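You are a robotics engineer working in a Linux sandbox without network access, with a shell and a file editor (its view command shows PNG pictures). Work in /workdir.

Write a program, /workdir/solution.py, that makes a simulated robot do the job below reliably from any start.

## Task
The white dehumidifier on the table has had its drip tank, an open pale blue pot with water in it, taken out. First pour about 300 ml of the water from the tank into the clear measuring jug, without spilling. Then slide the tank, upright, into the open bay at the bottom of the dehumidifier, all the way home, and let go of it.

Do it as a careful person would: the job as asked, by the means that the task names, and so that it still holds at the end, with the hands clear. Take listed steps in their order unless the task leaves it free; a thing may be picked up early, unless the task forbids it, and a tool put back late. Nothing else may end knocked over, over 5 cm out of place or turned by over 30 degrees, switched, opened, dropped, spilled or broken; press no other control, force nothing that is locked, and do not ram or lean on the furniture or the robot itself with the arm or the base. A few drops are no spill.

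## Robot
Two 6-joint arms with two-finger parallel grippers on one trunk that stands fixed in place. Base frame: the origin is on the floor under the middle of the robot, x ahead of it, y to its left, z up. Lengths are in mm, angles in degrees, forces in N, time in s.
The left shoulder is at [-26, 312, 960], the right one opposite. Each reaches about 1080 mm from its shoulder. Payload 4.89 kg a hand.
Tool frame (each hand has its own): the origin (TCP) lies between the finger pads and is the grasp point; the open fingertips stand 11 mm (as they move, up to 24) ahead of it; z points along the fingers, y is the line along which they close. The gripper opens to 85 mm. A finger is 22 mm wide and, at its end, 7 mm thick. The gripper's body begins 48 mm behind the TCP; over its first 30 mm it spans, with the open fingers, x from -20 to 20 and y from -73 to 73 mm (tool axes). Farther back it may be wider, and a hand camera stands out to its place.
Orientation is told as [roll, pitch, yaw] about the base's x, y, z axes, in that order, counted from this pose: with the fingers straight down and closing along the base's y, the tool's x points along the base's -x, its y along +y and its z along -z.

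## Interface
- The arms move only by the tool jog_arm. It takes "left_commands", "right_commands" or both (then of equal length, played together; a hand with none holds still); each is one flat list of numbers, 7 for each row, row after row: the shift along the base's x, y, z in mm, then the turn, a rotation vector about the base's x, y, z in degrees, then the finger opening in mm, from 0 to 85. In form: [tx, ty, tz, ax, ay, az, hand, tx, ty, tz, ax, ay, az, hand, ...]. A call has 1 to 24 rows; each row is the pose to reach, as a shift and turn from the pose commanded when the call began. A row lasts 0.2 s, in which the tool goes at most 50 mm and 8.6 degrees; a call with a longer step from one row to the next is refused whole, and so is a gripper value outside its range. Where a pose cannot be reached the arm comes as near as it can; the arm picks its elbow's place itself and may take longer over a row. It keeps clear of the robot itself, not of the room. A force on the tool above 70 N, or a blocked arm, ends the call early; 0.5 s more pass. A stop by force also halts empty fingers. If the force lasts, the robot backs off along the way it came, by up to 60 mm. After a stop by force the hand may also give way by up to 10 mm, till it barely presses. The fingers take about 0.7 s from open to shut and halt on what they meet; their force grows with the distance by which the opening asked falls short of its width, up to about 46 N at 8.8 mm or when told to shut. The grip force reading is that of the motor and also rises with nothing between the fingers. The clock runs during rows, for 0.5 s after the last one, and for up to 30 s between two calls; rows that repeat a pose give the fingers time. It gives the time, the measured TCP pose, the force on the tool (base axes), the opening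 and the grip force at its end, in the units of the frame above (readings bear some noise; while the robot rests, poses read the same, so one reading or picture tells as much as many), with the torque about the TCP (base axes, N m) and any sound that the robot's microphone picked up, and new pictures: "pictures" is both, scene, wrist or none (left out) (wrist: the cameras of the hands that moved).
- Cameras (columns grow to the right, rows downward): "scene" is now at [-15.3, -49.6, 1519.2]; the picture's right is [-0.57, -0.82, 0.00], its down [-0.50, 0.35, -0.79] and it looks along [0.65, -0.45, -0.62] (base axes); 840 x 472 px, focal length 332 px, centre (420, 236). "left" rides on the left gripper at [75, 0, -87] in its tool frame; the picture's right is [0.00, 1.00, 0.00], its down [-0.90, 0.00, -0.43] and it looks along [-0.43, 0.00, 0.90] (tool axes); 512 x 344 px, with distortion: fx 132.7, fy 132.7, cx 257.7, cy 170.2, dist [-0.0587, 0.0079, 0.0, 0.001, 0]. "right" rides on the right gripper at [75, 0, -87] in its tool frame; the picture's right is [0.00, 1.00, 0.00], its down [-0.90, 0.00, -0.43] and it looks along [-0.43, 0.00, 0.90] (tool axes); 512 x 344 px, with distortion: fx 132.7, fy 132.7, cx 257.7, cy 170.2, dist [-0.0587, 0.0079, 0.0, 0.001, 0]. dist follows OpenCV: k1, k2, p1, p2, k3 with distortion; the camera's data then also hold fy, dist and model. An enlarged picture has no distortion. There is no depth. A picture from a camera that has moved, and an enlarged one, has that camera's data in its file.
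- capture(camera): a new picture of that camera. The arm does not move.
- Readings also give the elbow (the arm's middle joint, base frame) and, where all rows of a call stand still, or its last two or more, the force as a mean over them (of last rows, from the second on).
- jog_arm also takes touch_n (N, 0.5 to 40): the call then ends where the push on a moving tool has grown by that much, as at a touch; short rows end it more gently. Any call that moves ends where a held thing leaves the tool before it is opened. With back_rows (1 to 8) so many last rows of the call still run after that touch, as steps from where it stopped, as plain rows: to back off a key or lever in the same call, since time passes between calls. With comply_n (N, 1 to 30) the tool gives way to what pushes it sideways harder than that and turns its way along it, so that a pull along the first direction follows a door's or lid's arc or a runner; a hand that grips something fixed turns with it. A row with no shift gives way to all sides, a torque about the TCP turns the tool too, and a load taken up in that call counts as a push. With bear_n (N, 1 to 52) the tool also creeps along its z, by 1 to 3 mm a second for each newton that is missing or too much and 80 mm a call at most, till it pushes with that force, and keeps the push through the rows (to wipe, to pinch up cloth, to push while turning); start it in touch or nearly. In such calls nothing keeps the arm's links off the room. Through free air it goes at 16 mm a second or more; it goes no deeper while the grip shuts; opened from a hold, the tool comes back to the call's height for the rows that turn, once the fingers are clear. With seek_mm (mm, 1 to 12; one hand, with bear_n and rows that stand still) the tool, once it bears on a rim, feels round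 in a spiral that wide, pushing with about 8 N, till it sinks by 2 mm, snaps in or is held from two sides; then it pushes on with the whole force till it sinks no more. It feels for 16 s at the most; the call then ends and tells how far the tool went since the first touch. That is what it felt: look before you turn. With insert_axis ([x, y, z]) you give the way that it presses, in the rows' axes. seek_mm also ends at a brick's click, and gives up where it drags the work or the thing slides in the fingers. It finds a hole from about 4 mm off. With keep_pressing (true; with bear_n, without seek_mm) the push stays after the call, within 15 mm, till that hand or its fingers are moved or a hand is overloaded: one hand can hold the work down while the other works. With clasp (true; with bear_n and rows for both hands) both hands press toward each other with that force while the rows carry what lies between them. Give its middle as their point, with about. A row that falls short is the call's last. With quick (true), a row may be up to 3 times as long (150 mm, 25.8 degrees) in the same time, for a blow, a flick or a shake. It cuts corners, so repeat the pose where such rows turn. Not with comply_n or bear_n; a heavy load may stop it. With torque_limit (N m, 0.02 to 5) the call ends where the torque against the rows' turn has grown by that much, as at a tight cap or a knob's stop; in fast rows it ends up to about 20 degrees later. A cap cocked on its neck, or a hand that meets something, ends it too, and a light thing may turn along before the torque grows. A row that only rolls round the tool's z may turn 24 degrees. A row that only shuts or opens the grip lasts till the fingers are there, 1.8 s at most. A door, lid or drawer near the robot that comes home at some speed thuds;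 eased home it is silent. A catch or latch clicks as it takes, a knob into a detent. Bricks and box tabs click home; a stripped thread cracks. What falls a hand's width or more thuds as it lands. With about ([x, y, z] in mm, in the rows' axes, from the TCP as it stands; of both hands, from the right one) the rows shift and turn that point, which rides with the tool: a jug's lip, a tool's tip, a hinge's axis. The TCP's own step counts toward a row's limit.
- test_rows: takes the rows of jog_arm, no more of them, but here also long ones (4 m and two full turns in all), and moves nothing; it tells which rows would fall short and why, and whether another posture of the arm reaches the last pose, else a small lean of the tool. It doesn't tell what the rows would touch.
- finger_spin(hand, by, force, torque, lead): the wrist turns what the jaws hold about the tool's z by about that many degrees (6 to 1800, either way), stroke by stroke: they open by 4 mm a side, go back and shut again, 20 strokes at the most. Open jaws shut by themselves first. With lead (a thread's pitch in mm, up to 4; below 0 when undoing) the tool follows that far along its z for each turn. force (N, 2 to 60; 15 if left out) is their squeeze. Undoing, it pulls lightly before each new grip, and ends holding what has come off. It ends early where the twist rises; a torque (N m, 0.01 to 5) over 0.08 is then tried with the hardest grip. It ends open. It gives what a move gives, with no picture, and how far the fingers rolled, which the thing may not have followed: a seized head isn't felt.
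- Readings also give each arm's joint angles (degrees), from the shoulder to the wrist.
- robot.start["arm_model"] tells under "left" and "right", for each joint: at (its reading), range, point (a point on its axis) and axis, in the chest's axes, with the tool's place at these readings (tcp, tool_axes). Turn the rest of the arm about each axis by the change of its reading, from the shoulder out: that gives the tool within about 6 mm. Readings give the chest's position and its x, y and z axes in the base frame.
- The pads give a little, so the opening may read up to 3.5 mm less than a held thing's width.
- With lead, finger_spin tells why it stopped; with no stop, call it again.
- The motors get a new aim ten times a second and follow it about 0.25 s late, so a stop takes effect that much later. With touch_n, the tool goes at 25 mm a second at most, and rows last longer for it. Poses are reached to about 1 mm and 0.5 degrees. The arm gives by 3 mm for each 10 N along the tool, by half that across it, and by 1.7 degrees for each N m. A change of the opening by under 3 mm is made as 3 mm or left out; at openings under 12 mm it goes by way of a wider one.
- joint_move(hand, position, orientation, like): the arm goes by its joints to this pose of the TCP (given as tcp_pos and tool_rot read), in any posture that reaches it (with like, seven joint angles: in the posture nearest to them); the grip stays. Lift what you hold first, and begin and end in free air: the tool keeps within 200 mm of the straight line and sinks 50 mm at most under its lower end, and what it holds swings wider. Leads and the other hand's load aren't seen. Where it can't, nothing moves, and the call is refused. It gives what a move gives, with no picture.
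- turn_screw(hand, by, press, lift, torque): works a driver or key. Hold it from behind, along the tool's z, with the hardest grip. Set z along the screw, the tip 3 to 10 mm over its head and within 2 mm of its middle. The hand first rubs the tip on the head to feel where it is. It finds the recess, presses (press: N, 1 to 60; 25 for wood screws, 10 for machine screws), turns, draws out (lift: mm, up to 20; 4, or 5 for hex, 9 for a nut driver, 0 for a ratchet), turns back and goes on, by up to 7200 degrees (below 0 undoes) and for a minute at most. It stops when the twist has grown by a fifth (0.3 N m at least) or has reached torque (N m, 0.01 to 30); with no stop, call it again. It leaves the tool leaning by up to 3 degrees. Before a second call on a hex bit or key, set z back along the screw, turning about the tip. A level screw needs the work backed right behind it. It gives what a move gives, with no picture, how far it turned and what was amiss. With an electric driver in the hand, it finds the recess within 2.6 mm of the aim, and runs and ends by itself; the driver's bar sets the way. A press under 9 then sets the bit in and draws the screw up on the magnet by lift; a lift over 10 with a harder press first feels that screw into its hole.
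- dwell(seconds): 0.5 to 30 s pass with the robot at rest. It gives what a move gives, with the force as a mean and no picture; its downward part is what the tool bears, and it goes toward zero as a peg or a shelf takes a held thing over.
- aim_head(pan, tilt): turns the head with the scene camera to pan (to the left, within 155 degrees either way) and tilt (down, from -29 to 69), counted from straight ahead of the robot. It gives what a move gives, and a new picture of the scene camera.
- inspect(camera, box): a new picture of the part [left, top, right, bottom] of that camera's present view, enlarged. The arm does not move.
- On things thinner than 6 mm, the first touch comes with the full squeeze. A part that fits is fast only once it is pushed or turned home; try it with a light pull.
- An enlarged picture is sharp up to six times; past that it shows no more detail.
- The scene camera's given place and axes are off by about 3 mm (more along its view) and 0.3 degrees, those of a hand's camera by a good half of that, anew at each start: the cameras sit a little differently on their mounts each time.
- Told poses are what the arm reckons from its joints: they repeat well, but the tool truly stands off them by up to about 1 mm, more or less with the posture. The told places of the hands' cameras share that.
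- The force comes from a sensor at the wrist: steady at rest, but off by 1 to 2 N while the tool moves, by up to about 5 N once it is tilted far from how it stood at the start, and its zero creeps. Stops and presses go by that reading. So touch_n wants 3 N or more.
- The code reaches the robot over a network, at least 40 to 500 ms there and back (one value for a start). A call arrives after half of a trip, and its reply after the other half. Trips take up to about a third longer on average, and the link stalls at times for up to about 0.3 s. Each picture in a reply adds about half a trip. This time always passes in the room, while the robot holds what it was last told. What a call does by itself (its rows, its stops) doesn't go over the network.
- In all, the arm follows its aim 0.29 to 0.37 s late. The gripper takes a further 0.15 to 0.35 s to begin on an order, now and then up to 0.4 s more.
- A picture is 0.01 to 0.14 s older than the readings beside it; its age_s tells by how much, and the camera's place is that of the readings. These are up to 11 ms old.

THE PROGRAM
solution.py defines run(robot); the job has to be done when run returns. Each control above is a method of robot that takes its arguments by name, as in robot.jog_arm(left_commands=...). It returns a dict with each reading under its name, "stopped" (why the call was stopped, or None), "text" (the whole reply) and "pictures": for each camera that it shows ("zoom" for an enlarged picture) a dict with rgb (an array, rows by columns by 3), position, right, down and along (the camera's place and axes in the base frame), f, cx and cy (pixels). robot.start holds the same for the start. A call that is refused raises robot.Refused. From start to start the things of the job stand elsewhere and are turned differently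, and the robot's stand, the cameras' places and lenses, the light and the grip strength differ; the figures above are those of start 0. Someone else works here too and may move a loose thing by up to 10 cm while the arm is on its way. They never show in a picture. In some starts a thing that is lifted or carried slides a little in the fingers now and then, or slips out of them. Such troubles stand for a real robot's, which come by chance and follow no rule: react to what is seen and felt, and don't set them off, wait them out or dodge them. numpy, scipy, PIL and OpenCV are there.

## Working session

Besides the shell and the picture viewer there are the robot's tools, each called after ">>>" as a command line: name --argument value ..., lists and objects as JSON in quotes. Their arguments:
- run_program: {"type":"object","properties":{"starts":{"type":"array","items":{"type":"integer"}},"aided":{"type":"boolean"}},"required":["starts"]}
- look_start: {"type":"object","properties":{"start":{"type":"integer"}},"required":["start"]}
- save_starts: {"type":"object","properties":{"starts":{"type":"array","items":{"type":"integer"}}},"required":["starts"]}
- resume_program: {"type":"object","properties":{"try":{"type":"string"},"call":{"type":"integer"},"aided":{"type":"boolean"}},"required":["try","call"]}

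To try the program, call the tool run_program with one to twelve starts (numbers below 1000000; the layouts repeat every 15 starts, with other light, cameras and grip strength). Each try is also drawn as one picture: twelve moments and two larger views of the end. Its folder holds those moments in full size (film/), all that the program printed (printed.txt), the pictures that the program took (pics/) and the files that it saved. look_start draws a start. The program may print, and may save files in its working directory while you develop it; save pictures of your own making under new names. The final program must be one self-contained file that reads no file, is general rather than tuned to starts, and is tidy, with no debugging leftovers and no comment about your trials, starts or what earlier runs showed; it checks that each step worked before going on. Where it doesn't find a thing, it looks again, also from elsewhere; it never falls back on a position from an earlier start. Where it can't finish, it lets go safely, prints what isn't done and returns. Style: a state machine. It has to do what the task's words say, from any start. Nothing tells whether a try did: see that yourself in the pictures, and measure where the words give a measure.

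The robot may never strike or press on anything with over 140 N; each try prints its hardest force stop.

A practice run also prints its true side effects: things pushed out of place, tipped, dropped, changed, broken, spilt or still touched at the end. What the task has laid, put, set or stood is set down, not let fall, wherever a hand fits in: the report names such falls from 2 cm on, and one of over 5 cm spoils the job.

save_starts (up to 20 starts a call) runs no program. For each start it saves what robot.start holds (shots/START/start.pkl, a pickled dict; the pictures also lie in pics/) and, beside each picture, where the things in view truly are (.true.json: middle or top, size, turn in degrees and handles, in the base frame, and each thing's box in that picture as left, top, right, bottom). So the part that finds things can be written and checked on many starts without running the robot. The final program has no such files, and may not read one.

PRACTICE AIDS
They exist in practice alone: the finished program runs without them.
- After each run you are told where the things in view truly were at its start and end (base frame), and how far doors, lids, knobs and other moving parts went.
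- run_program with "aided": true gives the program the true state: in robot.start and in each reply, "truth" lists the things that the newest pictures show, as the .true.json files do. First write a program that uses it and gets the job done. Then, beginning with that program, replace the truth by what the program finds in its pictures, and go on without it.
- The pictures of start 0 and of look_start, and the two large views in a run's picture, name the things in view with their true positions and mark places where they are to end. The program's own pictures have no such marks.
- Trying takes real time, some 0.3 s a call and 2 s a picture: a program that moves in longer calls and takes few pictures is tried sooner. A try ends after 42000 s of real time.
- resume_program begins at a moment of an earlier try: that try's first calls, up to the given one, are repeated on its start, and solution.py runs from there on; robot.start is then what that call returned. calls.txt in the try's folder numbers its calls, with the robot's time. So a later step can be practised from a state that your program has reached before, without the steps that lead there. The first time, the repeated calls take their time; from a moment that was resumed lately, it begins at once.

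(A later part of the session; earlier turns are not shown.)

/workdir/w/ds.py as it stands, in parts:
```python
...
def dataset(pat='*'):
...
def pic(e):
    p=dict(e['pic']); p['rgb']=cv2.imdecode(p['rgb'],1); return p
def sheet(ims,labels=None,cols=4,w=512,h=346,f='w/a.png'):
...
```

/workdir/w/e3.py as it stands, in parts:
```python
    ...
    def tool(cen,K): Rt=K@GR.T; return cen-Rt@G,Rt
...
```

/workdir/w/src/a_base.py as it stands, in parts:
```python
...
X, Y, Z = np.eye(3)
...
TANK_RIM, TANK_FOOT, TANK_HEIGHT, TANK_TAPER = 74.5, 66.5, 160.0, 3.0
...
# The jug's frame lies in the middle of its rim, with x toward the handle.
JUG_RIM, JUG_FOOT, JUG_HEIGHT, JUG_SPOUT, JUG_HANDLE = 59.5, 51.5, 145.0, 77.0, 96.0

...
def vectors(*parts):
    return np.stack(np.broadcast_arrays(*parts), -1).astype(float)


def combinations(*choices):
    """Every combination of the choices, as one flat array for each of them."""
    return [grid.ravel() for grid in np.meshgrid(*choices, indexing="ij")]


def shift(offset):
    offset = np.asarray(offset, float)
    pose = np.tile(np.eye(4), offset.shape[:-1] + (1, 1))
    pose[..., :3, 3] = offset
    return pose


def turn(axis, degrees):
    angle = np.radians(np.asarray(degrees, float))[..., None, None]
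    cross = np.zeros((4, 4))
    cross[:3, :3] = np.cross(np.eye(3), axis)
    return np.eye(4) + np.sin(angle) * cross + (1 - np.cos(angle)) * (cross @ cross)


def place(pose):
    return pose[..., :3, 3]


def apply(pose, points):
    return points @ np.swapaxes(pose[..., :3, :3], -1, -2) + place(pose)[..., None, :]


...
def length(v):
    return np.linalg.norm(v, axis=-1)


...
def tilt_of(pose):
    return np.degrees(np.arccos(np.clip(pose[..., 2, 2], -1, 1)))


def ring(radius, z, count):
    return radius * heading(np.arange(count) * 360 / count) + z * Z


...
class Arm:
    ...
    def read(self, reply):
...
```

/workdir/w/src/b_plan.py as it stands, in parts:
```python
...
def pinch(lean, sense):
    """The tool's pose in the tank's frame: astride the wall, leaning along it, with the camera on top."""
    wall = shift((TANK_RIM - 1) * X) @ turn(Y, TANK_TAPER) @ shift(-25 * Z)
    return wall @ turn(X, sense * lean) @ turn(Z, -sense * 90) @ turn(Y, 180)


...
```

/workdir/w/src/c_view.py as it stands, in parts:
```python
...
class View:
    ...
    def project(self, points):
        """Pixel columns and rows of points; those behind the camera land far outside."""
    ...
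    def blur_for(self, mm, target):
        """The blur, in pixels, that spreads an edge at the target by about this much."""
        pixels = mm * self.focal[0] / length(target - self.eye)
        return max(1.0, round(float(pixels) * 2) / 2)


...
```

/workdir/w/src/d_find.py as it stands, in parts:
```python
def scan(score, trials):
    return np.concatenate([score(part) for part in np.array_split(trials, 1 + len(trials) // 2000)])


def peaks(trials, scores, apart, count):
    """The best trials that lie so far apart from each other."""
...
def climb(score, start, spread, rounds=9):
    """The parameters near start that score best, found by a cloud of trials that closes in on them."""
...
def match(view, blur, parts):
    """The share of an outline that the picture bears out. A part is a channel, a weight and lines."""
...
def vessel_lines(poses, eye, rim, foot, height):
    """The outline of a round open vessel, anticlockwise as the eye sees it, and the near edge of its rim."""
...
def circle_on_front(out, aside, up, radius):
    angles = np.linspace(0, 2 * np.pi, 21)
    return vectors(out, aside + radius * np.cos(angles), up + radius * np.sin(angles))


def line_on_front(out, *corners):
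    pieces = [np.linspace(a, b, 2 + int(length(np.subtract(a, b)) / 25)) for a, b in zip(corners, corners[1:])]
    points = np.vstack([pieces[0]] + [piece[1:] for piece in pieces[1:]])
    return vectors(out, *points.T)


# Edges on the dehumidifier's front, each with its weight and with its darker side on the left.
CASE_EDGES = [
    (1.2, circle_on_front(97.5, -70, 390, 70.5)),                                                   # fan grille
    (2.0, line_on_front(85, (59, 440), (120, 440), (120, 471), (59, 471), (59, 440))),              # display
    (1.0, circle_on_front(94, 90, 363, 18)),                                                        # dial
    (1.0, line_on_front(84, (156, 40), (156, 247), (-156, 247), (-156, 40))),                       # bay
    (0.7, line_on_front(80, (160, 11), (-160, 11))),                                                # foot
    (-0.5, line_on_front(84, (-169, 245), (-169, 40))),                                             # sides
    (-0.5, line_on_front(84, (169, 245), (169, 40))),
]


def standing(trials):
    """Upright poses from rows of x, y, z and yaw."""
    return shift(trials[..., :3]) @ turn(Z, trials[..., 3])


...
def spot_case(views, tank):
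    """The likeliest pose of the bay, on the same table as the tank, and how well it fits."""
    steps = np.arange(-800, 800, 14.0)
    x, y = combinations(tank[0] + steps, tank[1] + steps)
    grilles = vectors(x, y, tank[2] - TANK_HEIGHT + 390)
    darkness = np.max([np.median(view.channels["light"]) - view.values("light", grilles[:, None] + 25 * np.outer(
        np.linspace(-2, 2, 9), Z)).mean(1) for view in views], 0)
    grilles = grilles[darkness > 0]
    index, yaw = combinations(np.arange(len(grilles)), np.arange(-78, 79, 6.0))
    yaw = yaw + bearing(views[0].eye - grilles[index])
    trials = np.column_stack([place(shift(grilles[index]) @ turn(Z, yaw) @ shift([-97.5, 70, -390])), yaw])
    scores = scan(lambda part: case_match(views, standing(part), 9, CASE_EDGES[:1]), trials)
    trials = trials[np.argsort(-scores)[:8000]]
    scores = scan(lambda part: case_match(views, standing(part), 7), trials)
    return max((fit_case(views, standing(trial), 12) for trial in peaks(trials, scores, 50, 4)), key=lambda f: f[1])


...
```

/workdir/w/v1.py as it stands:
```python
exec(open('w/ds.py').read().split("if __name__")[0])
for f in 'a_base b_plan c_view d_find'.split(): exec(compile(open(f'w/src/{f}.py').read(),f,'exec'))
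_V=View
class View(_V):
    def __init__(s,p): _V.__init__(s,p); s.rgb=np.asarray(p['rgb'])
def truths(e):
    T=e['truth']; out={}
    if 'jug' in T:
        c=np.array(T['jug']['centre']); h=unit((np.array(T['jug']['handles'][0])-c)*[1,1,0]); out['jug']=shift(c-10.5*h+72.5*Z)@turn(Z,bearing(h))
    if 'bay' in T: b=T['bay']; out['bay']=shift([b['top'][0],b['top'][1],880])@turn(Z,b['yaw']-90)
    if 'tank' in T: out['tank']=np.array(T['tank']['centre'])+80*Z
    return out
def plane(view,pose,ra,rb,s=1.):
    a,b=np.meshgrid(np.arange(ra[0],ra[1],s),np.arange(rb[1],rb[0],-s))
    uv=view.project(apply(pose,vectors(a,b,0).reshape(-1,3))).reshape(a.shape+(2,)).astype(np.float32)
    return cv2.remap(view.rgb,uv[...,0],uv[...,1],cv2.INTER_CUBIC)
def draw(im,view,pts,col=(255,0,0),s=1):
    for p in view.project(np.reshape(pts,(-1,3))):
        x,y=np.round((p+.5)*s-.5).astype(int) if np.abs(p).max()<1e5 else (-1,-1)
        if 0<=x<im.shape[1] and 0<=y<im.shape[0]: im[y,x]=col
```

```bash
cd /workdir; python3 - <<'EOF'
s=open('w/src/d_find.py').read()
a=s.index("CASE_EDGES = ["); b=s.index("def standing")
s=s[:a]+'''CASE_EDGES = [
    (1.2, circle_on_front(97.5, -70, 390, 70.5)),                                           # fan grille
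    (2.0, line_on_front(85, (59, 440), (120, 440), (120, 471), (59, 471), (59, 440))),      # display
    (1.0, circle_on_front(94, 90, 363, 18)),                                                # dial
    (1.0, line_on_front(84, (150, 247), (-150, 247))),                                      # bay's ceiling
    (0.7, line_on_front(80, (160, 12), (-160, 12))),                                        # foot
] + [(-0.6, line_on_front(84, (aside, 245), (aside, 40))) for aside in (-168, -156, 156, 168)]    # bay's walls


'''+s[b:]
s=s.replace("peaks(trials, scores, 50, 4)","peaks(trials, scores, 25, 6)")
s+='''

def jug_match(views, poses, mm):
    """The jug is clear, but what lies behind its wall looks darker, and darker still behind two walls."""
    scores = []
    for view in views:
        outline, near = vessel_lines(poses, view.eye, JUG_RIM, JUG_FOOT, JUG_HEIGHT)
        blur = view.blur_for(mm, np.median(place(poses), 0))
        scores.append(match(view, blur, [("light", 1, outline), ("light", -0.5, near)]))
    return np.mean(scores, 0)


def spot_jug(views, around, reach):
    """The likeliest places of the jug's rim within reach of a place at that height, likeliest first."""
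    steps = np.arange(-reach, reach + 1, 5.0)
    rims = around + vectors(*combinations(steps, steps), 0)
    scores = scan(lambda part: jug_match(views, shift(part), 3), rims)
    return sorted((fit_jug(views, rim) for rim in peaks(rims, scores, 30, 5)), key=lambda found: -found[1])


def fit_jug(views, rim):
    """The jug's rim near the given place, and how well it fits."""
    rim = climb(lambda trials: jug_match(views, shift(trials), 1), rim, [3, 3, 0], rounds=6)
    return rim, jug_match(views, shift(rim[None]), 1.5)[0]
'''
open('w/src/d_find.py','w').write(s)
EOF
cat > w/t.py <<'EOF'
exec(open('w/v1.py').read())
D=dataset()
f=lambda r,T:' '.join(f'{(p-place(T["jug"]))[:2]} {q:.2f}' for p,q in r[:2])
for k,d in D.items():
    t0=time.time(); T=truths(d[12]); s=k; j=place(T['jug'])
    V=lambda *t:[View(pic(e)) for e in d if e['tag'] in t]
    around=np.append(T['tank'][:2],j[2]+2)
    print(k,'zoom2',f(spot_jug(V('table zoom'),around,600),T),'| wide2',f(spot_jug(V('table'),around,600),T),round(time.time()-t0,1))
    print('      top',f(spot_jug(V('jug top'),j+[3,4,2],110),T),'| glance',*[f(spot_jug([v],j+[3,4,2],110),T)+' |' for v in V('jug wide')[:1]+V('jug')])
EOF
python3 w/t.py
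```

```text
017_0 zoom2 [-1.7 -2. ] 0.48 [469.9 367.6] 0.26 | wide2 [-2.5 -2.7] 0.53 [607.  401.2] 0.31 3.1
      top [-1.5 -4.2] 0.65 [-118.2  113.1] 0.32 | glance
018_1 zoom2 [ 4.6 -2.1] 0.41 [308.2 241.5] 0.30 | wide2 [4.3 0.1] 0.47 [310.6 237.6] 0.34 2.9
      top [ 3.4 -3. ] 0.67 [-95.5 135.5] 0.19 | glance [ 2.3 -4.2] 0.39 [17.5 29.1] 0.21 | [ 3.4 -2.3] 0.35 [16.4 29.3] 0.21 | [ 44.7 113.5] 0.31 [ 74.  109.7] 0.29 |
018_2 zoom2 [-0.4  2.8] 0.55 [336.1  99.7] 0.28 | wide2 [-0.6  3.1] 0.57 [334.4  98.7] 0.30 3.2
      top [-1.2  4.2] 0.62 [ 92.4 -94.7] 0.17 | glance [-8.3  1.7] 0.34 [105.8 -81.5] 0.17 | [-6.7  3.5] 0.30 [ 7.  34.9] 0.17 | [ 41.9 110.6] 0.28 [115.2  97.2] 0.26 |
018_3 zoom2 [4.2 2.2] 0.59 [ -11.7 -369.7] 0.25 | wide2 [3.6 2.4] 0.62 [726.4 -74.4] 0.26 3.2
      top [5.7 2.6] 0.57 [-78.4  -4.3] 0.21 | glance [4.1 5. ] 0.30 [ 19.6 -49.4] 0.23 | [3.3 6.6] 0.31 [ 19.3 -49.8] 0.24 | [  4. -50.] 0.23 [79.4 70.6] 0.21 |
018_4 zoom2 [6.1 7.6] 0.46 [ 88.6 156.2] 0.26 | wide2 [6.6 7.8] 0.48 [567.  411.1] 0.32 3.2
      top [4.4 2.9] 0.62 [  6.3 -40.6] 0.19 | glance [1.1 4.6] 0.46 [14.9 21.2] 0.22 | [2.  5.2] 0.42 [51.2 15.9] 0.19 | [ 66.4 115.6] 0.29 [117.5 107.4] 0.24 |
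018_5 zoom2 [ 7.6 -1.2] 0.60 [308.4 189.7] 0.31 | wide2 [ 7.2 -1.9] 0.59 [308.4 189. ] 0.34 3.1
      top [ 7.8 -0.4] 0.65 [-65.   33.2] 0.18 | glance [-4.5 -1.9] 0.32 [27.  5.] 0.24 | [-1.9 -1.9] 0.25 [26.7  4.9] 0.22 | [ 43.2 117.1] 0.32 [100.2  99. ] 0.28 |
018_6 zoom2 [ 5.1 -2.6] 0.45 [350.1 267.1] 0.30 | wide2 [ 5.6 -0.7] 0.49 [809.3 329.1] 0.32 3.2
      top [ 3.4 -1.9] 0.70 [-68.6 111.5] 0.13 | glance
018_7 zoom2 [ 5.6 -3.4] 0.56 [ 134.3 -193.5] 0.25 | wide2 [ 5.5 -4.2] 0.54 [ 423.5 -518. ] 0.33 3.2
      top [ 5.2 -2.7] 0.49 [-98.   54.4] 0.18 | glance [7.4 9.2] 0.23 [42.4  8.3] 0.17 | [-0.8 -0. ] 0.26 [22.7  0.7] 0.18 | [ 62.5 119.3] 0.33 [116.1 108.9] 0.29 |
018_8 zoom2 [3.5 1.8] 0.58 [292.9 101.5] 0.30 | wide2 [2.8 0.9] 0.59 [316.6  61.3] 0.32 3.1
      top [3.8 0.9] 0.60 [-32.6  72.9] 0.24 | glance [3.8 3.5] 0.31 [33.4  5.6] 0.22 | [0.9 2.6] 0.28 [34.1  4.3] 0.23 | [112.2  41.3] 0.30 [102.8  97. ] 0.25 |
018_9 zoom2 [ 4.8 -0.9] 0.52 [418.2 276.8] 0.26 | wide2 [ 5.7 -1.5] 0.48 [-252.5  374.6] 0.36 3.0
      top [ 4.3 -0.9] 0.58 [-44.5 -60.8] 0.21 | glance [ 4.7 -6.9] 0.32 [1.  1.2] 0.26 | [ 1.7 -4.8] 0.30 [  4.2 -46. ] 0.27 | [-47.8 111.2] 0.23 [-90.2 102.2] 0.21 |
018_11 zoom2 [ 3.6 -8.3] 0.37 [-172.3  485.8] 0.25 | wide2 [ 2.9 -8.2] 0.38 [ 72.3 718.4] 0.31 3.1
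      top [-0.8 -6.4] 0.64 [-33.6  74.6] 0.14 | glance [ 0.6 -7.7] 0.49 [-1.2 46.1] 0.19 | [ 1.4 -6. ] 0.45 [-0.3 47.1] 0.18 | [116.3  16.4] 0.28 [-39.6 -66.5] 0.17 |
018_13 zoom2 [-0.7  2.6] 0.49 [-121.7  171.8] 0.29 | wide2 [-0.2  3.2] 0.45 [-124.1  171. ] 0.37 3.1
      top [-0.1  2.7] 0.59 [-91.7 104.9] 0.27 | glance [1.8 6.5] 0.37 [ -7.7 -48.9] 0.19 | [1.4 8.5] 0.36 [ -7.3 -49.9] 0.22 | [-103.7  -69.8] 0.24 [-32.  -92.3] 0.20 |
018_14 zoom2 [4.3 1.8] 0.36 [-69.  266.7] 0.24 | wide2 [4.8 1.6] 0.41 [422.3 262.3] 0.36 3.1
      top [3.3 2.4] 0.62 [-93.8 108.8] 0.22 | glance [-0.   0.9] 0.42 [1.3 2.1] 0.41 | [4.6 3.4] 0.39 [-18.4  61.9] 0.15 | [ 48.  121.5] 0.37 [-52.4   5.6] 0.26 |
```

```bash
cd /workdir; cat >> w/src/d_find.py <<'EOF'


def fit_held(view, tank):
    """The pose of the held tank, which may have slid or turned between the pads, and how well it fits."""
    pads = shift((TANK_RIM - 1) * X - 22 * Z)
    seen = ring(TANK_RIM, 0, 72)[np.arange(2, 71)]
    seen = seen[view.project(apply(tank, seen))[:, 1] < 0.62 * view.size[1]]

    def moved(trials):
        slid = shift(vectors(trials[:, 0], 0, trials[:, 1]))
        return tank @ pads @ slid @ turn(X, trials[:, 2]) @ turn(Y, trials[:, 3]) @ turn(Z, trials[:, 4]) @ np.linalg.inv(pads)

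    def score(trials, blur):
        return match(view, blur, [("warm", 1, apply(moved(trials), seen))]) - 0.004 * (trials[:, 0] ** 2 + trials[:, 3] ** 2 / 4)

    state, spread = np.zeros(5), np.array([1.0, 7, 6, 2, 4])
    for blur in (5.0, 2.0, 1.0):
        state = climb(lambda trials: score(trials, blur), state, spread)
        spread = spread / 2.5
    return moved(state[None])[0], score(state[None], 1.5)[0], state
EOF
cat > w/t.py <<'EOF'
exec(open('w/v1.py').read())
D=dataset(); ims=[]; L=[]
for k,d in D.items():
    print(k)
    for e in d:
        if e['tag'] in('hold','astride','pouring'):
            hold=pinch(28,1); tool=e['joints'][e['arm']][2]; P=tool@np.linalg.inv(hold); v=View(pic(e))
            Q,q,st=fit_held(v,P); t=e['truth']['tank']
            print(f"   {e['tag']:8}",st,f'{q:.2f}','centre err',(apply(Q,-80*Z[None])[0]-t['centre'])@Q[:3,:3],'tilt',round(float(tilt_of(Q)),1),t['tilt'],'nominal',round(float(tilt_of(P)),1))
    e=[e for e in d if e['tag']=='jug top'][0]; ims.append(plane(View(pic(e)),truths(e)['jug'],(-110,110),(-90,90),.5)); L.append(k)
    for p in ring(JUG_RIM,0,90): ims[-1][int((90-p[1])*2),int((p[0]+110)*2)]=(255,0,0)
sheet(ims[:8],L,w=440,h=360)
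EOF
python3 w/t.py | head -64
```

```text
017_0
   hold     [ 1.1 -4.2 -4.3  1.1  2.2] 0.76 centre err [-1.8 -1.8 -2.3] tilt 4.8 0 nominal 0.4
   hold     [  0.  -29.1  18.6   2.8  -5.8] 0.56 centre err [ -6.8  19.7 -27.5] tilt 18.7 1 nominal 0.2
   hold     [  1.5 -16.4  13.2   6.5  -5.6] 0.58 centre err [ -3.3  11.8 -14.8] tilt 36.0 46 nominal 50.7
   pouring  [  0.4 -22.5  23.2   4.3 -11.8] 0.58 centre err [ -3.9  18.6 -23.9] tilt 47.9 62 nominal 69.8
   pouring  [ 2.1 -4.   6.3  6.1 -2.1] 0.64 centre err [-2.4 -0.1 -3.4] tilt 83.4 84 nominal 91.8
   hold     [  0.7 -21.8  25.    3.6 -10.6] 0.59 centre err [ -3.   18.9 -23.6] tilt 25.2 8 nominal 0.1
   hold     [ 1.8  0.1  2.   3.5 -1.9] 0.68 centre err [ 0.7 -1.6 -0.8] tilt 4.1 8 nominal 0.1
   hold     [  0.5 -41.9   7.4  -4.   -8.7] 0.48 centre err [  2.8   7.1 -52.4] tilt 8.5 8 nominal 0.4
018_1
   astride  [ 0.1  1.4 -2.1 -0.1  0.2] 0.81 centre err [ 0.1 -2.3  0.9] tilt 1.9 0 nominal 0.3
   hold     [ 1.2 -6.  -0.5  3.2 -0.7] 0.80 centre err [-3.6  1.3 -3.8] tilt 3.3 1 nominal 0.2
   hold     [ 0.9 -7.1 -1.1  3.7 -1.3] 0.73 centre err [-3.6  1.7 -4.1] tilt 3.8 1 nominal 0.2
   hold     [ 0.8 -4.5 -0.8  2.6 -0.3] 0.78 centre err [-2.1  0.4 -4. ] tilt 52.4 54 nominal 54.7
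   pouring  [ 1.4 -4.  -1.5  2.7 -0.4] 0.72 centre err [-1.6 -0.5 -3.5] tilt 73.9 75 nominal 76.0
   pouring  [ 1.8 -4.1 -1.6  2.7 -0.4] 0.68 centre err [-1.4  0.1 -3.5] tilt 80.7 82 nominal 82.9
   hold     [ 1.1 -6.8 -0.8  3.5 -1.5] 0.71 centre err [-2.8  2.  -4. ] tilt 3.7 1 nominal 0.3
   hold     [ 1.  -5.4 -0.6  3.3 -1.9] 0.72 centre err [-3.9  1.6 -3.3] tilt 3.2 1 nominal 0.3
   hold     [  0.4 -35.5  20.1  -3.  -12.5] 0.55 centre err [ -3.9  23.1 -41.8] tilt 20.2 2 nominal 0.4
018_2
   astride  [ 0.5 -8.9  1.1  1.9 -3.5] 0.81 centre err [-1.4  4.5 -5.5] tilt 2.1 0 nominal 0.4
   hold     [  2.  -10.8   0.4   3.4  -4.8] 0.77 centre err [-2.6  4.6 -7. ] tilt 3.5 1 nominal 0.0
   hold     [  1.  -14.6   2.6   4.1  -6. ] 0.74 centre err [-3.8  6.8 -9.3] tilt 4.9 1 nominal 0.5
   hold     [ 1.4 -8.4  0.1  3.  -4.7] 0.78 centre err [-1.8  3.  -4.9] tilt 51.2 53 nominal 54.1
   pouring  [  1.2 -11.6   0.4   4.1  -5.2] 0.73 centre err [-3.   4.2 -6.9] tilt 70.9 73 nominal 75.0
   pouring  [  1.8 -10.3   6.3   2.6  -6.4] 0.72 centre err [-0.8  2.4 -4.4] tilt 78.0 79 nominal 82.2
   pouring  [  0.7 -15.8   7.3   4.5  -7.4] 0.71 centre err [-3.3  4.1 -8.1] tilt 77.5 81 nominal 83.7
   hold     [  1.3 -14.5  10.4   3.4  -7.4] 0.74 centre err [-1.9  6.8 -7.7] tilt 11.0 7 nominal 0.2
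   hold     [  1.3 -11.    5.9   3.   -7.5] 0.72 centre err [-2.3  4.7 -5. ] tilt 6.6 7 nominal 0.1
   hold     [ -0.2 -50.5   6.9  -3.  -13.3] 0.47 centre err [ -0.5   8.6 -52.1] tilt 7.3 6 nominal 0.3
018_3
   astride  [ 1.3 -5.7  0.6  0.2 -0.4] 0.82 centre err [ 1.2  1.9 -5.7] tilt 0.8 0 nominal 0.2
   hold     [  0.8 -12.8  -0.9   3.3  -0.4] 0.76 centre err [ -4.3   3.2 -10. ] tilt 3.8 1 nominal 0.4
   hold     [  1.  -11.6  -1.7   4.    0.7] 0.77 centre err [-3.   1.1 -8.3] tilt 4.6 1 nominal 0.7
   hold     [  1.3 -10.1  -0.5   3.4  -0.1] 0.79 centre err [-0.9  2.6 -8.1] tilt 51.0 53 nominal 54.2
   pouring  [  1.3 -10.9  -0.5   4.3  -0.8] 0.77 centre err [-1.7  3.  -8.7] tilt 71.6 73 nominal 75.6
   pouring  [  1.9 -11.9   0.2   4.9  -1.3] 0.77 centre err [-1.1  3.7 -9. ] tilt 79.8 82 nominal 84.6
   hold     [  1.2 -14.3  -0.7   6.3  -0.7] 0.73 centre err [-4.4  2.9 -9.1] tilt 6.2 3 nominal 0.1
   hold     [ 2.7 -8.  -4.8  3.6  0.1] 0.71 centre err [-2.5 -3.8 -6.2] tilt 6.1 2 nominal 0.2
   hold     [ -0.3 -51.3  26.6  -5.6 -17.4] 0.54 centre err [ -6.   23.8 -62.3] tilt 27.2 2 nominal 0.0
018_4
   astride  [-0.1 -7.2 -0.   1.6 -1.6] 0.79 centre err [-1.6  2.1 -4.9] tilt 1.6 0 nominal 0.1
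   hold     [  1.1 -12.2   2.8   3.4  -1.5] 0.71 centre err [-3.4  5.5 -8.7] tilt 4.6 1 nominal 0.2
   hold     [  1.3 -14.    2.8   4.2  -0.2] 0.74 centre err [-5.2  2.4 -8.3] tilt 5.4 1 nominal 0.4
   hold     [ 1.  -7.1 -0.8  2.3 -0.5] 0.80 centre err [-3.5  0.8 -4.1] tilt 49.8 51 nominal 51.7
   pouring  [ 1.8 -5.5 -0.5  2.  -0.2] 0.77 centre err [-1.6 -0.4 -3.1] tilt 70.5 71 nominal 72.4
   pouring  [ 1.7 -7.8 -0.5  2.9 -0.4] 0.75 centre err [-3.1  0.  -4. ] tilt 79.4 81 nominal 82.0
   hold     [  1.2 -11.7   2.3   3.9  -0.5] 0.73 centre err [-4.8  1.7 -6.7] tilt 4.4 1 nominal 0.2
   hold     [ 0.9 -6.5 -5.1  2.6 -1.1] 0.73 centre err [-1.8 -2.9 -4.6] tilt 5.6 1 nominal 0.3
   hold     [ -0.2 -39.4  23.7  -2.2 -14.4] 0.60 centre err [ -3.6  24.3 -45. ] tilt 23.8 2 nominal 0.7
018_5
   astride  [ 1.6 -9.  -1.9  2.2 -1. ] 0.79 centre err [-0.1  0.3 -5.9] tilt 2.9 0 nominal 0.0
   hold     [  1.6 -16.5  -0.4   5.9  -1.2] 0.71 centre err [-5.   2.8 -9.9] tilt 5.8 1 nominal 0.2
   hold     [  1.7 -18.5  -0.4   5.7  -2.6] 0.69 centre err [ -4.6   4.8 -11.6] tilt 5.7 1 nominal 0.6
   hold     [  1.6 -15.3  -0.5   4.9  -1.6] 0.77 centre err [ -4.2   2.4 -10.6] tilt 47.3 50 nominal 51.9
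   pouring  [  1.8 -14.3  -0.1   5.   -1.3] 0.74 centre err [-3.3  1.3 -9.8] tilt 67.9 71 nominal 72.7
   pouring  [  2.2 -15.9   0.9   5.5  -1.4] 0.69 centre err [ -3.1   2.5 -11. ] tilt 74.1 78 nominal 79.6
   hold     [  1.3 -19.9   1.9   6.6  -2.9] 0.69 centre err [ -5.1   5.8 -13.7] tilt 6.7 2 nominal 0.2
   hold     [  2.5 -13.9  -2.8   4.3  -2. ] 0.68 centre err [ -3.    0.3 -10.5] tilt 4.9 2 nominal 0.2
   hold     [ -0.3 -73.6  17.3  -1.8 -14.9] 0.44 centre err [ -4.   12.7 -77.2] tilt 17.5 2 nominal 0.3
018_6
   astride  [ 0.7 -3.1 -0.7  2.  -0.6] 0.80 centre err [-1.5  0.3 -0.9] tilt 2.1 0 nominal 0.1
018_7
   astride  [ 1.  -7.9  0.1  1.7 -0.7] 0.77 centre err [-0.1  0.1 -6.3] tilt 1.6 0 nominal 0.4Exception ignored on flushing sys.stdout:
BrokenPipeError: [Errno 32] Broken pipe
```

View /workdir/w/a.png

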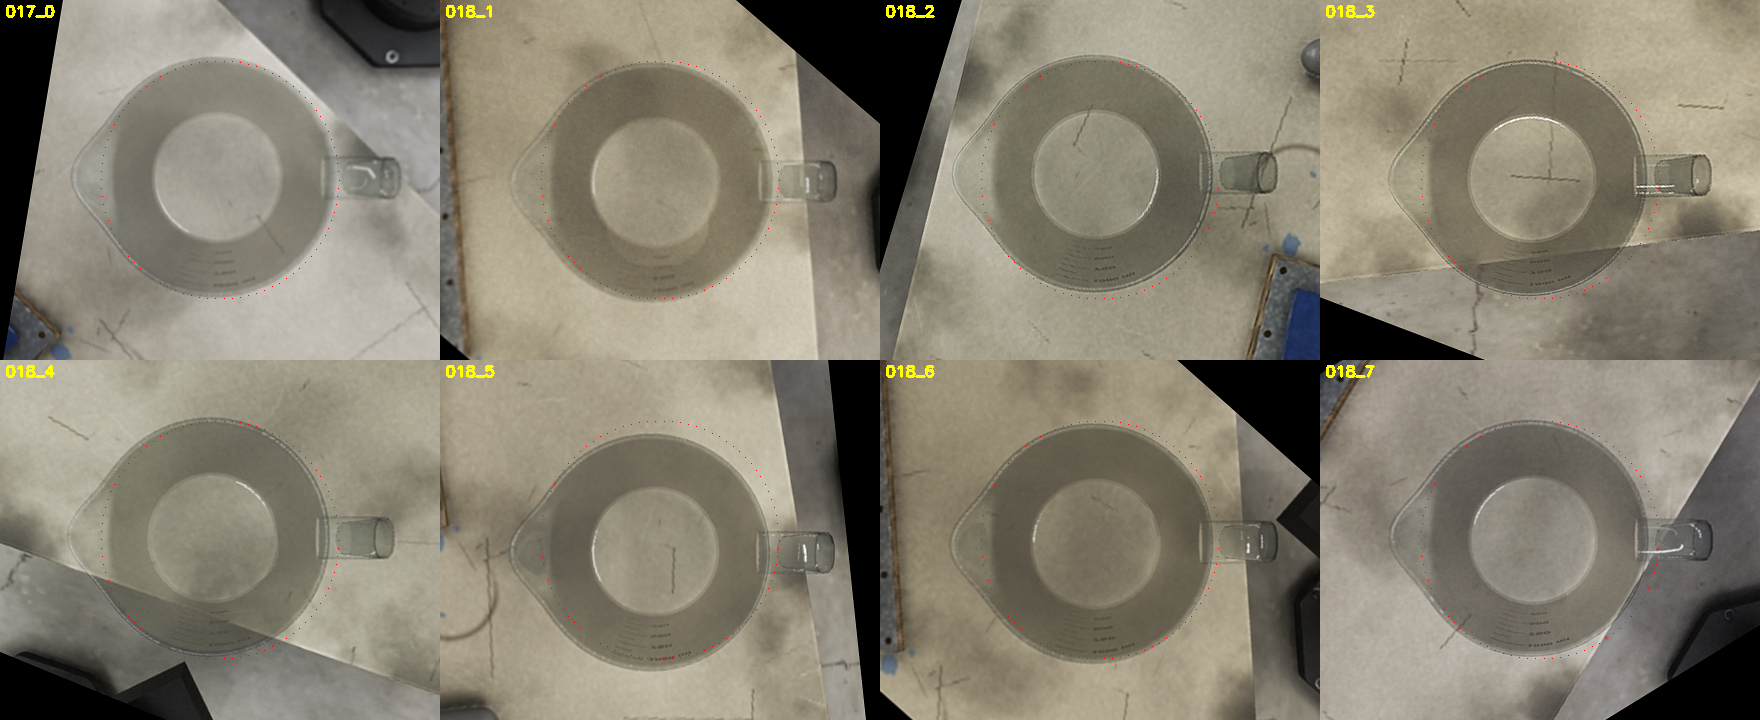

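```bash
cd /workdir; sed -i 's/c-10.5\*h/c-13.5*h/' w/v1.py; cat > w/t.py <<'EOF'
exec(open('w/v1.py').read())
D=dataset('018*')
pads = shift((TANK_RIM - 1) * X - 22 * Z)
def fit(view,tank,R,spread,start,wl):
    seen = ring(R, 0, 72)
    px=view.project(apply(tank, seen)); ok=(px[:,1]<172+np.maximum(0,235-px[:,0])*.62); i=np.flatnonzero(~ok); 
    k=np.flatnonzero(ok&~np.roll(ok,1))[0]; seen=np.roll(seen,-k,0)[:ok.sum()]
    def moved(t): return tank @ pads @ shift(vectors(t[:, 0], 0, t[:, 1])) @ turn(X, t[:, 2]) @ turn(Y, t[:, 3]) @ turn(Z, t[:, 4]) @ np.linalg.inv(pads)
    def score(t, blur): 
        l=apply(moved(t), seen); return match(view, blur, [("warm", 1, l)]+([("light",-wl,l)] if wl and blur<3 else []))
    state=np.array(start,float); spread=np.array(spread,float)
    for blur in (5.0, 2.0, 1.0):
        state = climb(lambda t: score(t, blur), state, spread); spread = spread / 2.5
    return state,moved(state[None])[0],score(state[None],1.5)[0]
for R,sp,wl in [(74,[0,6,6,0,4],0),(73,[0,6,6,0,4],0),(74,[0,6,6,0,4],.5),(74,[1,6,6,0,4],0)]:
  E=[];A=[]
  for k,d in D.items():
    hs=[e for e in d if e['tag'] in('hold','astride','pouring')]
    if len(hs)<3: continue
    ref=None
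    for e in hs[:-1]:
        hold=pinch(28,1); tool=e['joints'][e['arm']][2]; P=tool@np.linalg.inv(hold); v=View(pic(e)); t=e['truth']['tank']
        st,Q,q=fit(v,P,R,sp,[0,0,0,0 if e['tag']=='astride' else 1.2,0],wl)
        if ref is None: ref=st; A.append(st); continue
        s=(st-ref*[0,1,1,0,0])[None]; Q2=(P @ pads @ shift(vectors(s[:, 0], 0, s[:, 1])) @ turn(X, s[:, 2]) @ turn(Y, s[:, 3]) @ turn(Z, s[:, 4]) @ np.linalg.inv(pads))[0]
        f=lambda Q:[*((apply(Q,-80*Z[None])[0]-t['centre'])@Q[:3,:3]),tilt_of(Q)-t['tilt']]
        E.append([*f(P),*f(Q),*f(Q2),q*100])
  E=np.array(E); print(R,sp,wl,'astride',np.mean(A,0),np.std(A,0)); print('  mean',E.mean(0)); print('  sd  ',E.std(0)); print('  max ',np.abs(E).max(0),E[:,-1].min())
EOF
python3 w/t.py
```

```text
74 [0, 6, 6, 0, 4] 0 astride [ 0.  -1.4 -0.9  0.  -1.4] [0.  3.7 0.9 0.  1.1]
  mean [-0.5 -0.2 -2.5  0.2 -1.6  0.  -2.2  1.8 -1.6  0.8 -0.7  1.3 67.3]
  sd   [1.7 3.  2.6 3.  1.7 2.2 3.6 2.7 1.7 2.3 2.  2.4 7.6]
  max  [ 3.2 11.2  8.8  6.9  4.2  9.8  8.4 10.9  4.3  8.4  4.5  9.7 81.2] 49.29736536335686
73 [0, 6, 6, 0, 4] 0 astride [ 0.  -0.7 -1.7  0.  -2.1] [0.  3.6 0.7 0.  1.2]
  mean [-0.5 -0.2 -2.5  0.2 -1.5  0.3 -1.5  2.  -1.6  1.9 -0.7  1.2 66.1]
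  sd   [1.7 3.  2.6 3.  1.7 2.2 3.5 2.9 1.7 2.1 2.  2.5 7.3]
  max  [ 3.2 11.2  8.8  6.9  4.1  9.5  7.6 10.6  4.3  7.4  3.8  8.7 79.3] 48.7297350086585
74 [0, 6, 6, 0, 4] 0.5 astride [ 0.  -1.6 -1.1  0.  -1.2] [0.  3.7 0.7 0.  1.2]
  mean [-0.5 -0.2 -2.5  0.2 -1.6 -0.3 -2.4  1.4 -1.6  0.6 -0.6  0.9 63.7]
  sd   [1.7 3.  2.6 3.  1.7 2.3 3.6 2.7 1.7 2.3 2.  2.5 7.9]
  max  [ 3.2 11.2  8.8  6.9  4.2 11.5  8.4  9.3  4.2 10.4  5.8  8.1 77.3] 45.508233265206194
74 [1, 6, 6, 0, 4] 0 astride [ 2.1 -0.2  0.1  0.  -0.2] [1.9 3.4 1.  0.  0.8]
  mean [-0.5 -0.2 -2.5  0.2  1.7 -0.2 -0.2  1.6  1.7 -0.3  0.   1.7 71.2]
  sd   [1.7 3.  2.6 3.  5.7 2.1 4.8 3.2 5.7 2.2 3.9 3.3 8.7]
  max  [ 3.2 11.2  8.8  6.9 18.1  9.  15.5 12.1 18.   8.6 13.4 12.1 84.4] 48.52533557324762
```

```bash
cd /workdir; cat > w/t.py <<'EOF'
exec(open('w/v1.py').read())
D=dataset(); ims=[];L=[]
for k,d in D.items():
    es=[e for e in d if e['tag']=='jug'][:1]
    for e in es:
        v=View(pic(e)); T=truths(e); im=v.rgb.copy(); o,n=vessel_lines(T['jug'][None],v.eye,JUG_RIM,JUG_FOOT,JUG_HEIGHT); 
        for p in np.vstack([v.project(o[0]),v.project(n[0])]): cv2.circle(im,tuple(int(x) for x in p.round()),1,(255,0,0),-1)
        ims.append(im); L.append(f"{k} d{length((v.eye-place(T['jug']))[:2]):.0f} h{v.eye[2]-880:.0f}")
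sheet(ims,L)
EOF
python3 w/t.py
```

```text
(no output)
```

View /workdir/w/a.png

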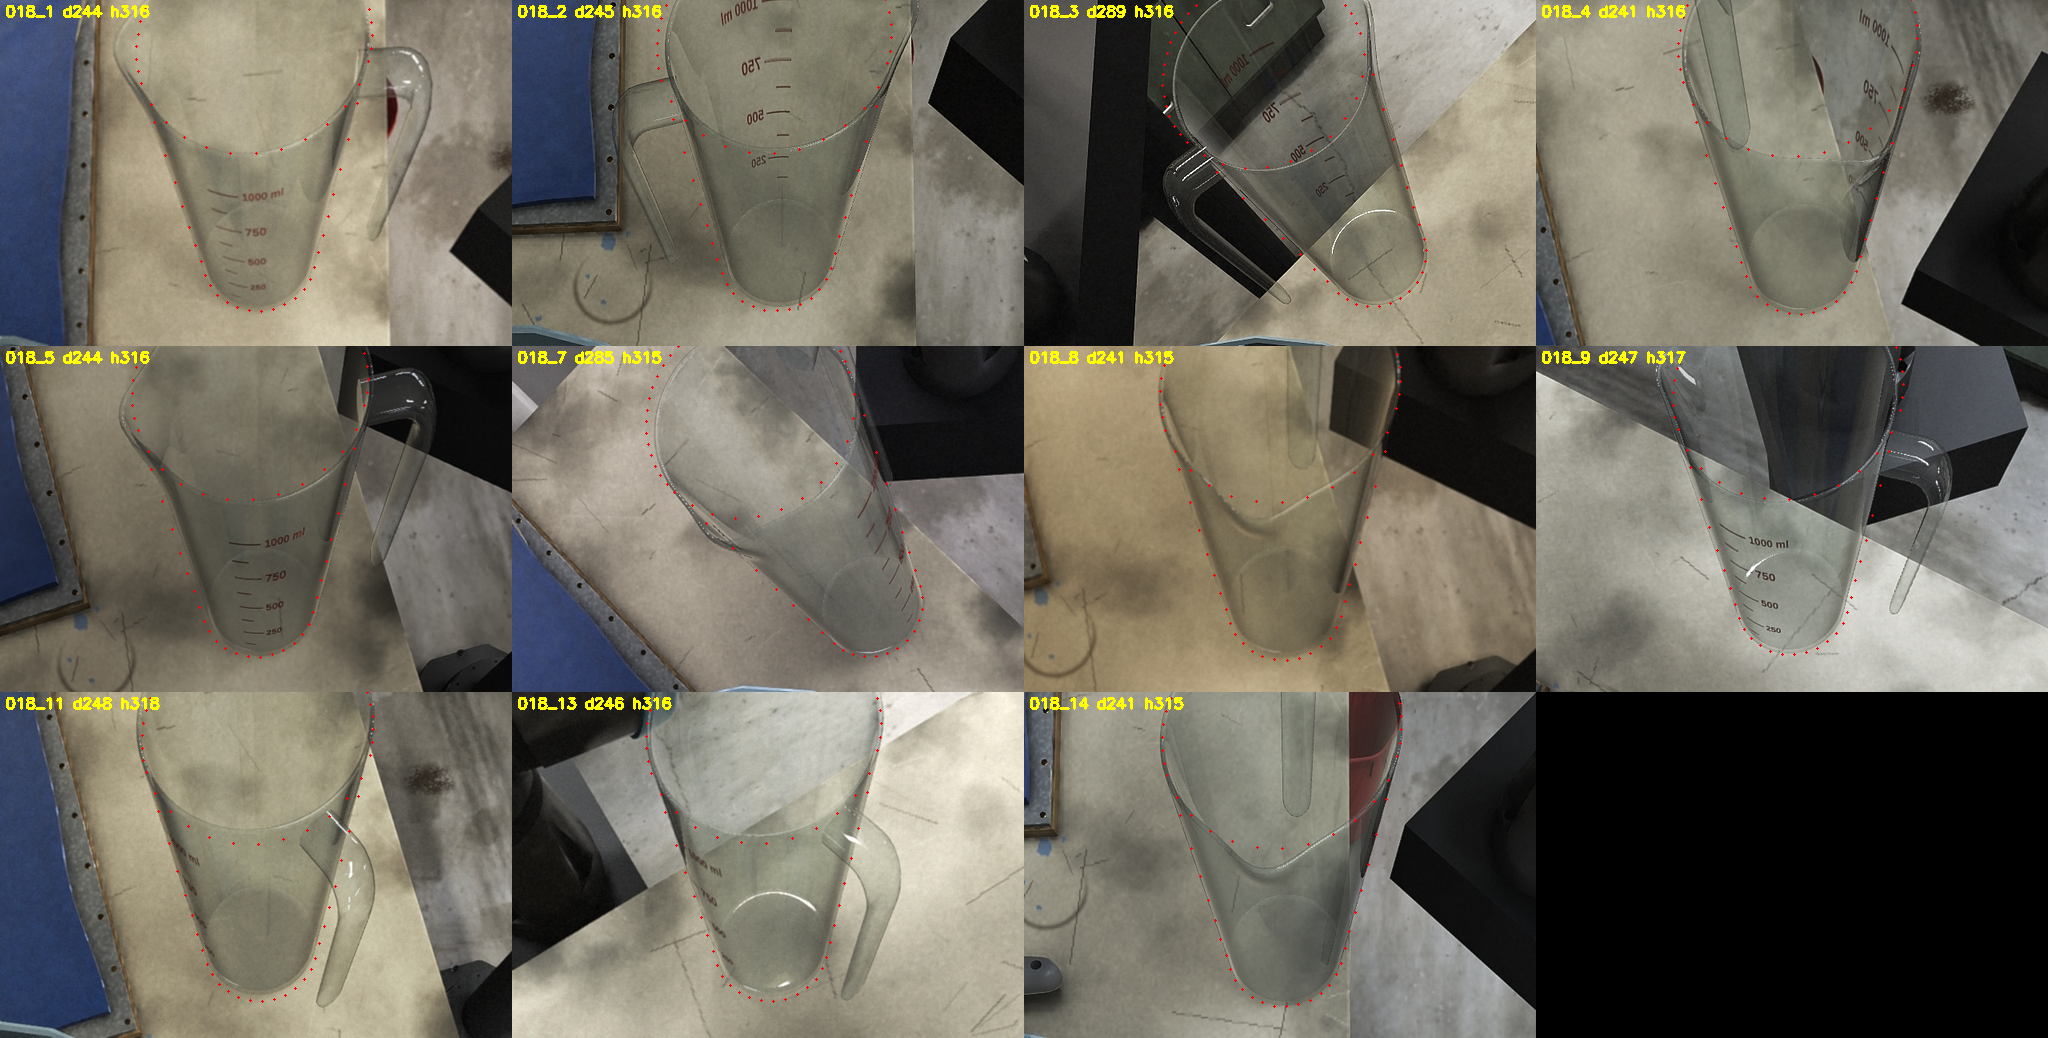

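```bash
cd /workdir; cat > w/t.py <<'EOF'
exec(open('w/v1.py').read())
D=dataset('018*'); R=[]
for k,d in D.items():
    es=[e for e in d if e['tag']=='jug'][:1]+[e for e in d if e['tag']=='level']
    for e in es:
        v=View(pic(e)); j=place(truths(e)['jug'])
        def sc(tr):
            o=np.concatenate([vessel_lines(shift(np.array([[t[0],t[1],j[2]]])),v.eye,t[2],t[3],145)[0] for t in tr])[:,32:]
            return match(v,1.5,[('light',1,o)])
        p=climb(sc,[j[0],j[1],58,50],[2,2,1.5,1.5],rounds=10); R.append(p-[j[0],j[1],0,0]); print(k,e['tag'],R[-1],round(float(sc(p[None])[0]),2))
print(np.median(R,0))
EOF
python3 w/t.py
```

```text
018_1 jug [ 2.5  0.4 59.9 46.4] 0.7
018_1 level [-0.7 -3.8 59.6 49.2] 0.54
018_2 jug [-4.4  0.6 58.7 47. ] 0.59
018_2 level [-0.3 -2.4 58.9 46.8] 0.53
018_3 jug [ 4.6 -1.2 58.1 48.1] 0.6
018_3 level [-2.2 -0.3 59.9 47.4] 0.53
018_4 jug [ 4.4  5.5 57.7 46.1] 0.73
018_5 jug [-1.3  4.2 59.  46.6] 0.61
018_5 level [-6.4 -9.2 61.1 50.6] 0.56
018_7 jug [-2.9 -2.8 55.7 48.9] 0.4
018_7 level [-2.3 -2.5 60.5 48.3] 0.56
018_8 jug [ 4.8  0.8 55.  45.7] 0.64
018_8 level [ 0.5 -3.8 59.3 50.8] 0.55
018_9 jug [ 1.9 -1.3 57.5 47.8] 0.62
018_9 level [ 2.1 -2.6 60.3 47.6] 0.52
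018_11 jug [-0.  -2.9 59.9 49. ] 0.73
018_11 level [ 2.5 -0.5 59.3 51.4] 0.61
018_13 jug [ 1.7  1.6 60.6 47.3] 0.6
018_13 level [ 1.2  2.1 58.6 47.1] 0.5
018_14 jug [ 2.8  4.  58.3 46.6] 0.7
018_14 level [ 1.9  1.4 58.1 49.5] 0.58
[ 1.2 -0.5 59.  47.6]
```

```bash
cd /workdir; sed -i 's/JUG_RIM, JUG_FOOT, JUG_HEIGHT, JUG_SPOUT, JUG_HANDLE = 59.5, 51.5, 145.0, 77.0, 96.0/JUG_RIM, JUG_FOOT, JUG_HEIGHT, JUG_HANDLE = 59.0, 48.0, 145.0, 96.0/' w/src/a_base.py; cat > w/t.py <<'EOF'
exec(open('w/v1.py').read())
D=dataset()
def mk(wr,wn,ws,cut):
    def jm(views, poses, mm):
        scores = []
        for view in views:
            outline, near = vessel_lines(poses, view.eye, JUG_RIM, JUG_FOOT, JUG_HEIGHT)
            blur = view.blur_for(mm*cut, np.median(place(poses), 0))
            scores.append(match(view, blur, [("light", wr, outline[:,:33]),("light", ws, outline[:,32:]), ("light", wn, near)]))
        return np.mean(scores, 0)
    return jm
VV={k:{t:[View(pic(e)) for e in d if e['tag']==t] for t in('table zoom','table','jug top','jug','jug wide')} for k,d in D.items()}
for par in [(1,-.5,1,1),(.4,-.4,1,1),(.4,-.4,1,.6),(.4,-.01,1,1)]:
    jug_match=mk(*par); M={}
    for k,d in D.items():
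        T=truths(d[12]); j=place(T['jug']); V=VV[k]; around=np.append(T['tank'][:2],j[2]+2)
        for n,vs,a,r in [('zoom2',V['table zoom'],around,600),('top',V['jug top'],j+[3,4,2],110),('glance',V['jug'][:1],j+[3,4,2],110),('gwide',V['jug wide'][:1],j+[3,4,2],110),('gboth',V['jug wide'][:1]+V['jug'][:1],j+[3,4,2],110)]:
            if not vs: continue
            R=spot_jug(vs,a,r); t=[(q,length((p-j)[:2])) for p,q in R if length((p-j)[:2])<15]; f=[q for p,q in R if length((p-j)[:2])>=15]
            M.setdefault(n,[]).append((*(max(t) if t else (0,99)),max(f)))
    print(par)
    for n,m in M.items(): m=np.array(m); print(f'  {n:7} true min {m[:,0].min():.2f} med {np.median(m[:,0]):.2f} false max {m[:,2].max():.2f} med {np.median(m[:,2]):.2f} min gap {(m[:,0]-m[:,2]).min():.2f} err max {m[:,1].max():.1f} mean {m[:,1].mean():.1f}')
EOF
python3 w/t.py
```

```text
(1, -0.5, 1, 1)
  zoom2   true min 0.29 med 0.47 false max 0.31 med 0.26 min gap 0.02 err max 6.9 mean 3.2
  top     true min 0.53 med 0.64 false max 0.29 med 0.20 min gap 0.34 err max 6.1 mean 2.3
  glance  true min 0.25 med 0.39 false max 0.31 med 0.21 min gap 0.06 err max 6.2 mean 2.9
  gwide   true min 0.28 med 0.42 false max 0.27 med 0.22 min gap 0.07 err max 10.7 mean 4.0
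  gboth   true min 0.27 med 0.39 false max 0.27 med 0.21 min gap 0.07 err max 6.2 mean 2.9
(0.4, -0.4, 1, 1)
  zoom2   true min 0.28 med 0.51 false max 0.35 med 0.30 min gap -0.03 err max 11.8 mean 4.0
  top     true min 0.53 med 0.64 false max 0.40 med 0.24 min gap 0.24 err max 6.1 mean 2.3
  glance  true min 0.23 med 0.47 false max 0.38 med 0.26 min gap 0.02 err max 7.3 mean 3.5
  gwide   true min 0.32 med 0.50 false max 0.34 med 0.25 min gap 0.10 err max 10.4 mean 3.7
  gboth   true min 0.31 med 0.48 false max 0.34 med 0.25 min gap 0.09 err max 6.1 mean 2.9
(0.4, -0.4, 1, 0.6)
  zoom2   true min 0.00 med 0.51 false max 0.35 med 0.30 min gap -0.29 err max 99.0 mean 11.4
  top     true min 0.37 med 0.52 false max 0.38 med 0.22 min gap 0.05 err max 6.2 mean 2.2
  glance  true min 0.25 med 0.41 false max 0.35 med 0.23 min gap 0.05 err max 7.3 mean 3.6
  gwide   true min 0.32 med 0.50 false max 0.34 med 0.25 min gap 0.10 err max 10.4 mean 3.7
  gboth   true min 0.30 med 0.44 false max 0.33 med 0.23 min gap 0.08 err max 6.1 mean 2.9
(0.4, -0.01, 1, 1)
  zoom2   true min 0.00 med 0.52 false max 0.36 med 0.30 min gap -0.28 err max 99.0 mean 11.4
  top     true min 0.53 med 0.64 false max 0.41 med 0.25 min gap 0.23 err max 6.1 mean 2.3
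  glance  true min 0.29 med 0.48 false max 0.40 med 0.25 min gap 0.06 err max 6.2 mean 3.0
  gwide   true min 0.32 med 0.52 false max 0.35 med 0.25 min gap 0.09 err max 4.8 mean 3.0
  gboth   true min 0.31 med 0.49 false max 0.36 med 0.25 min gap 0.08 err max 6.0 mean 2.9
```

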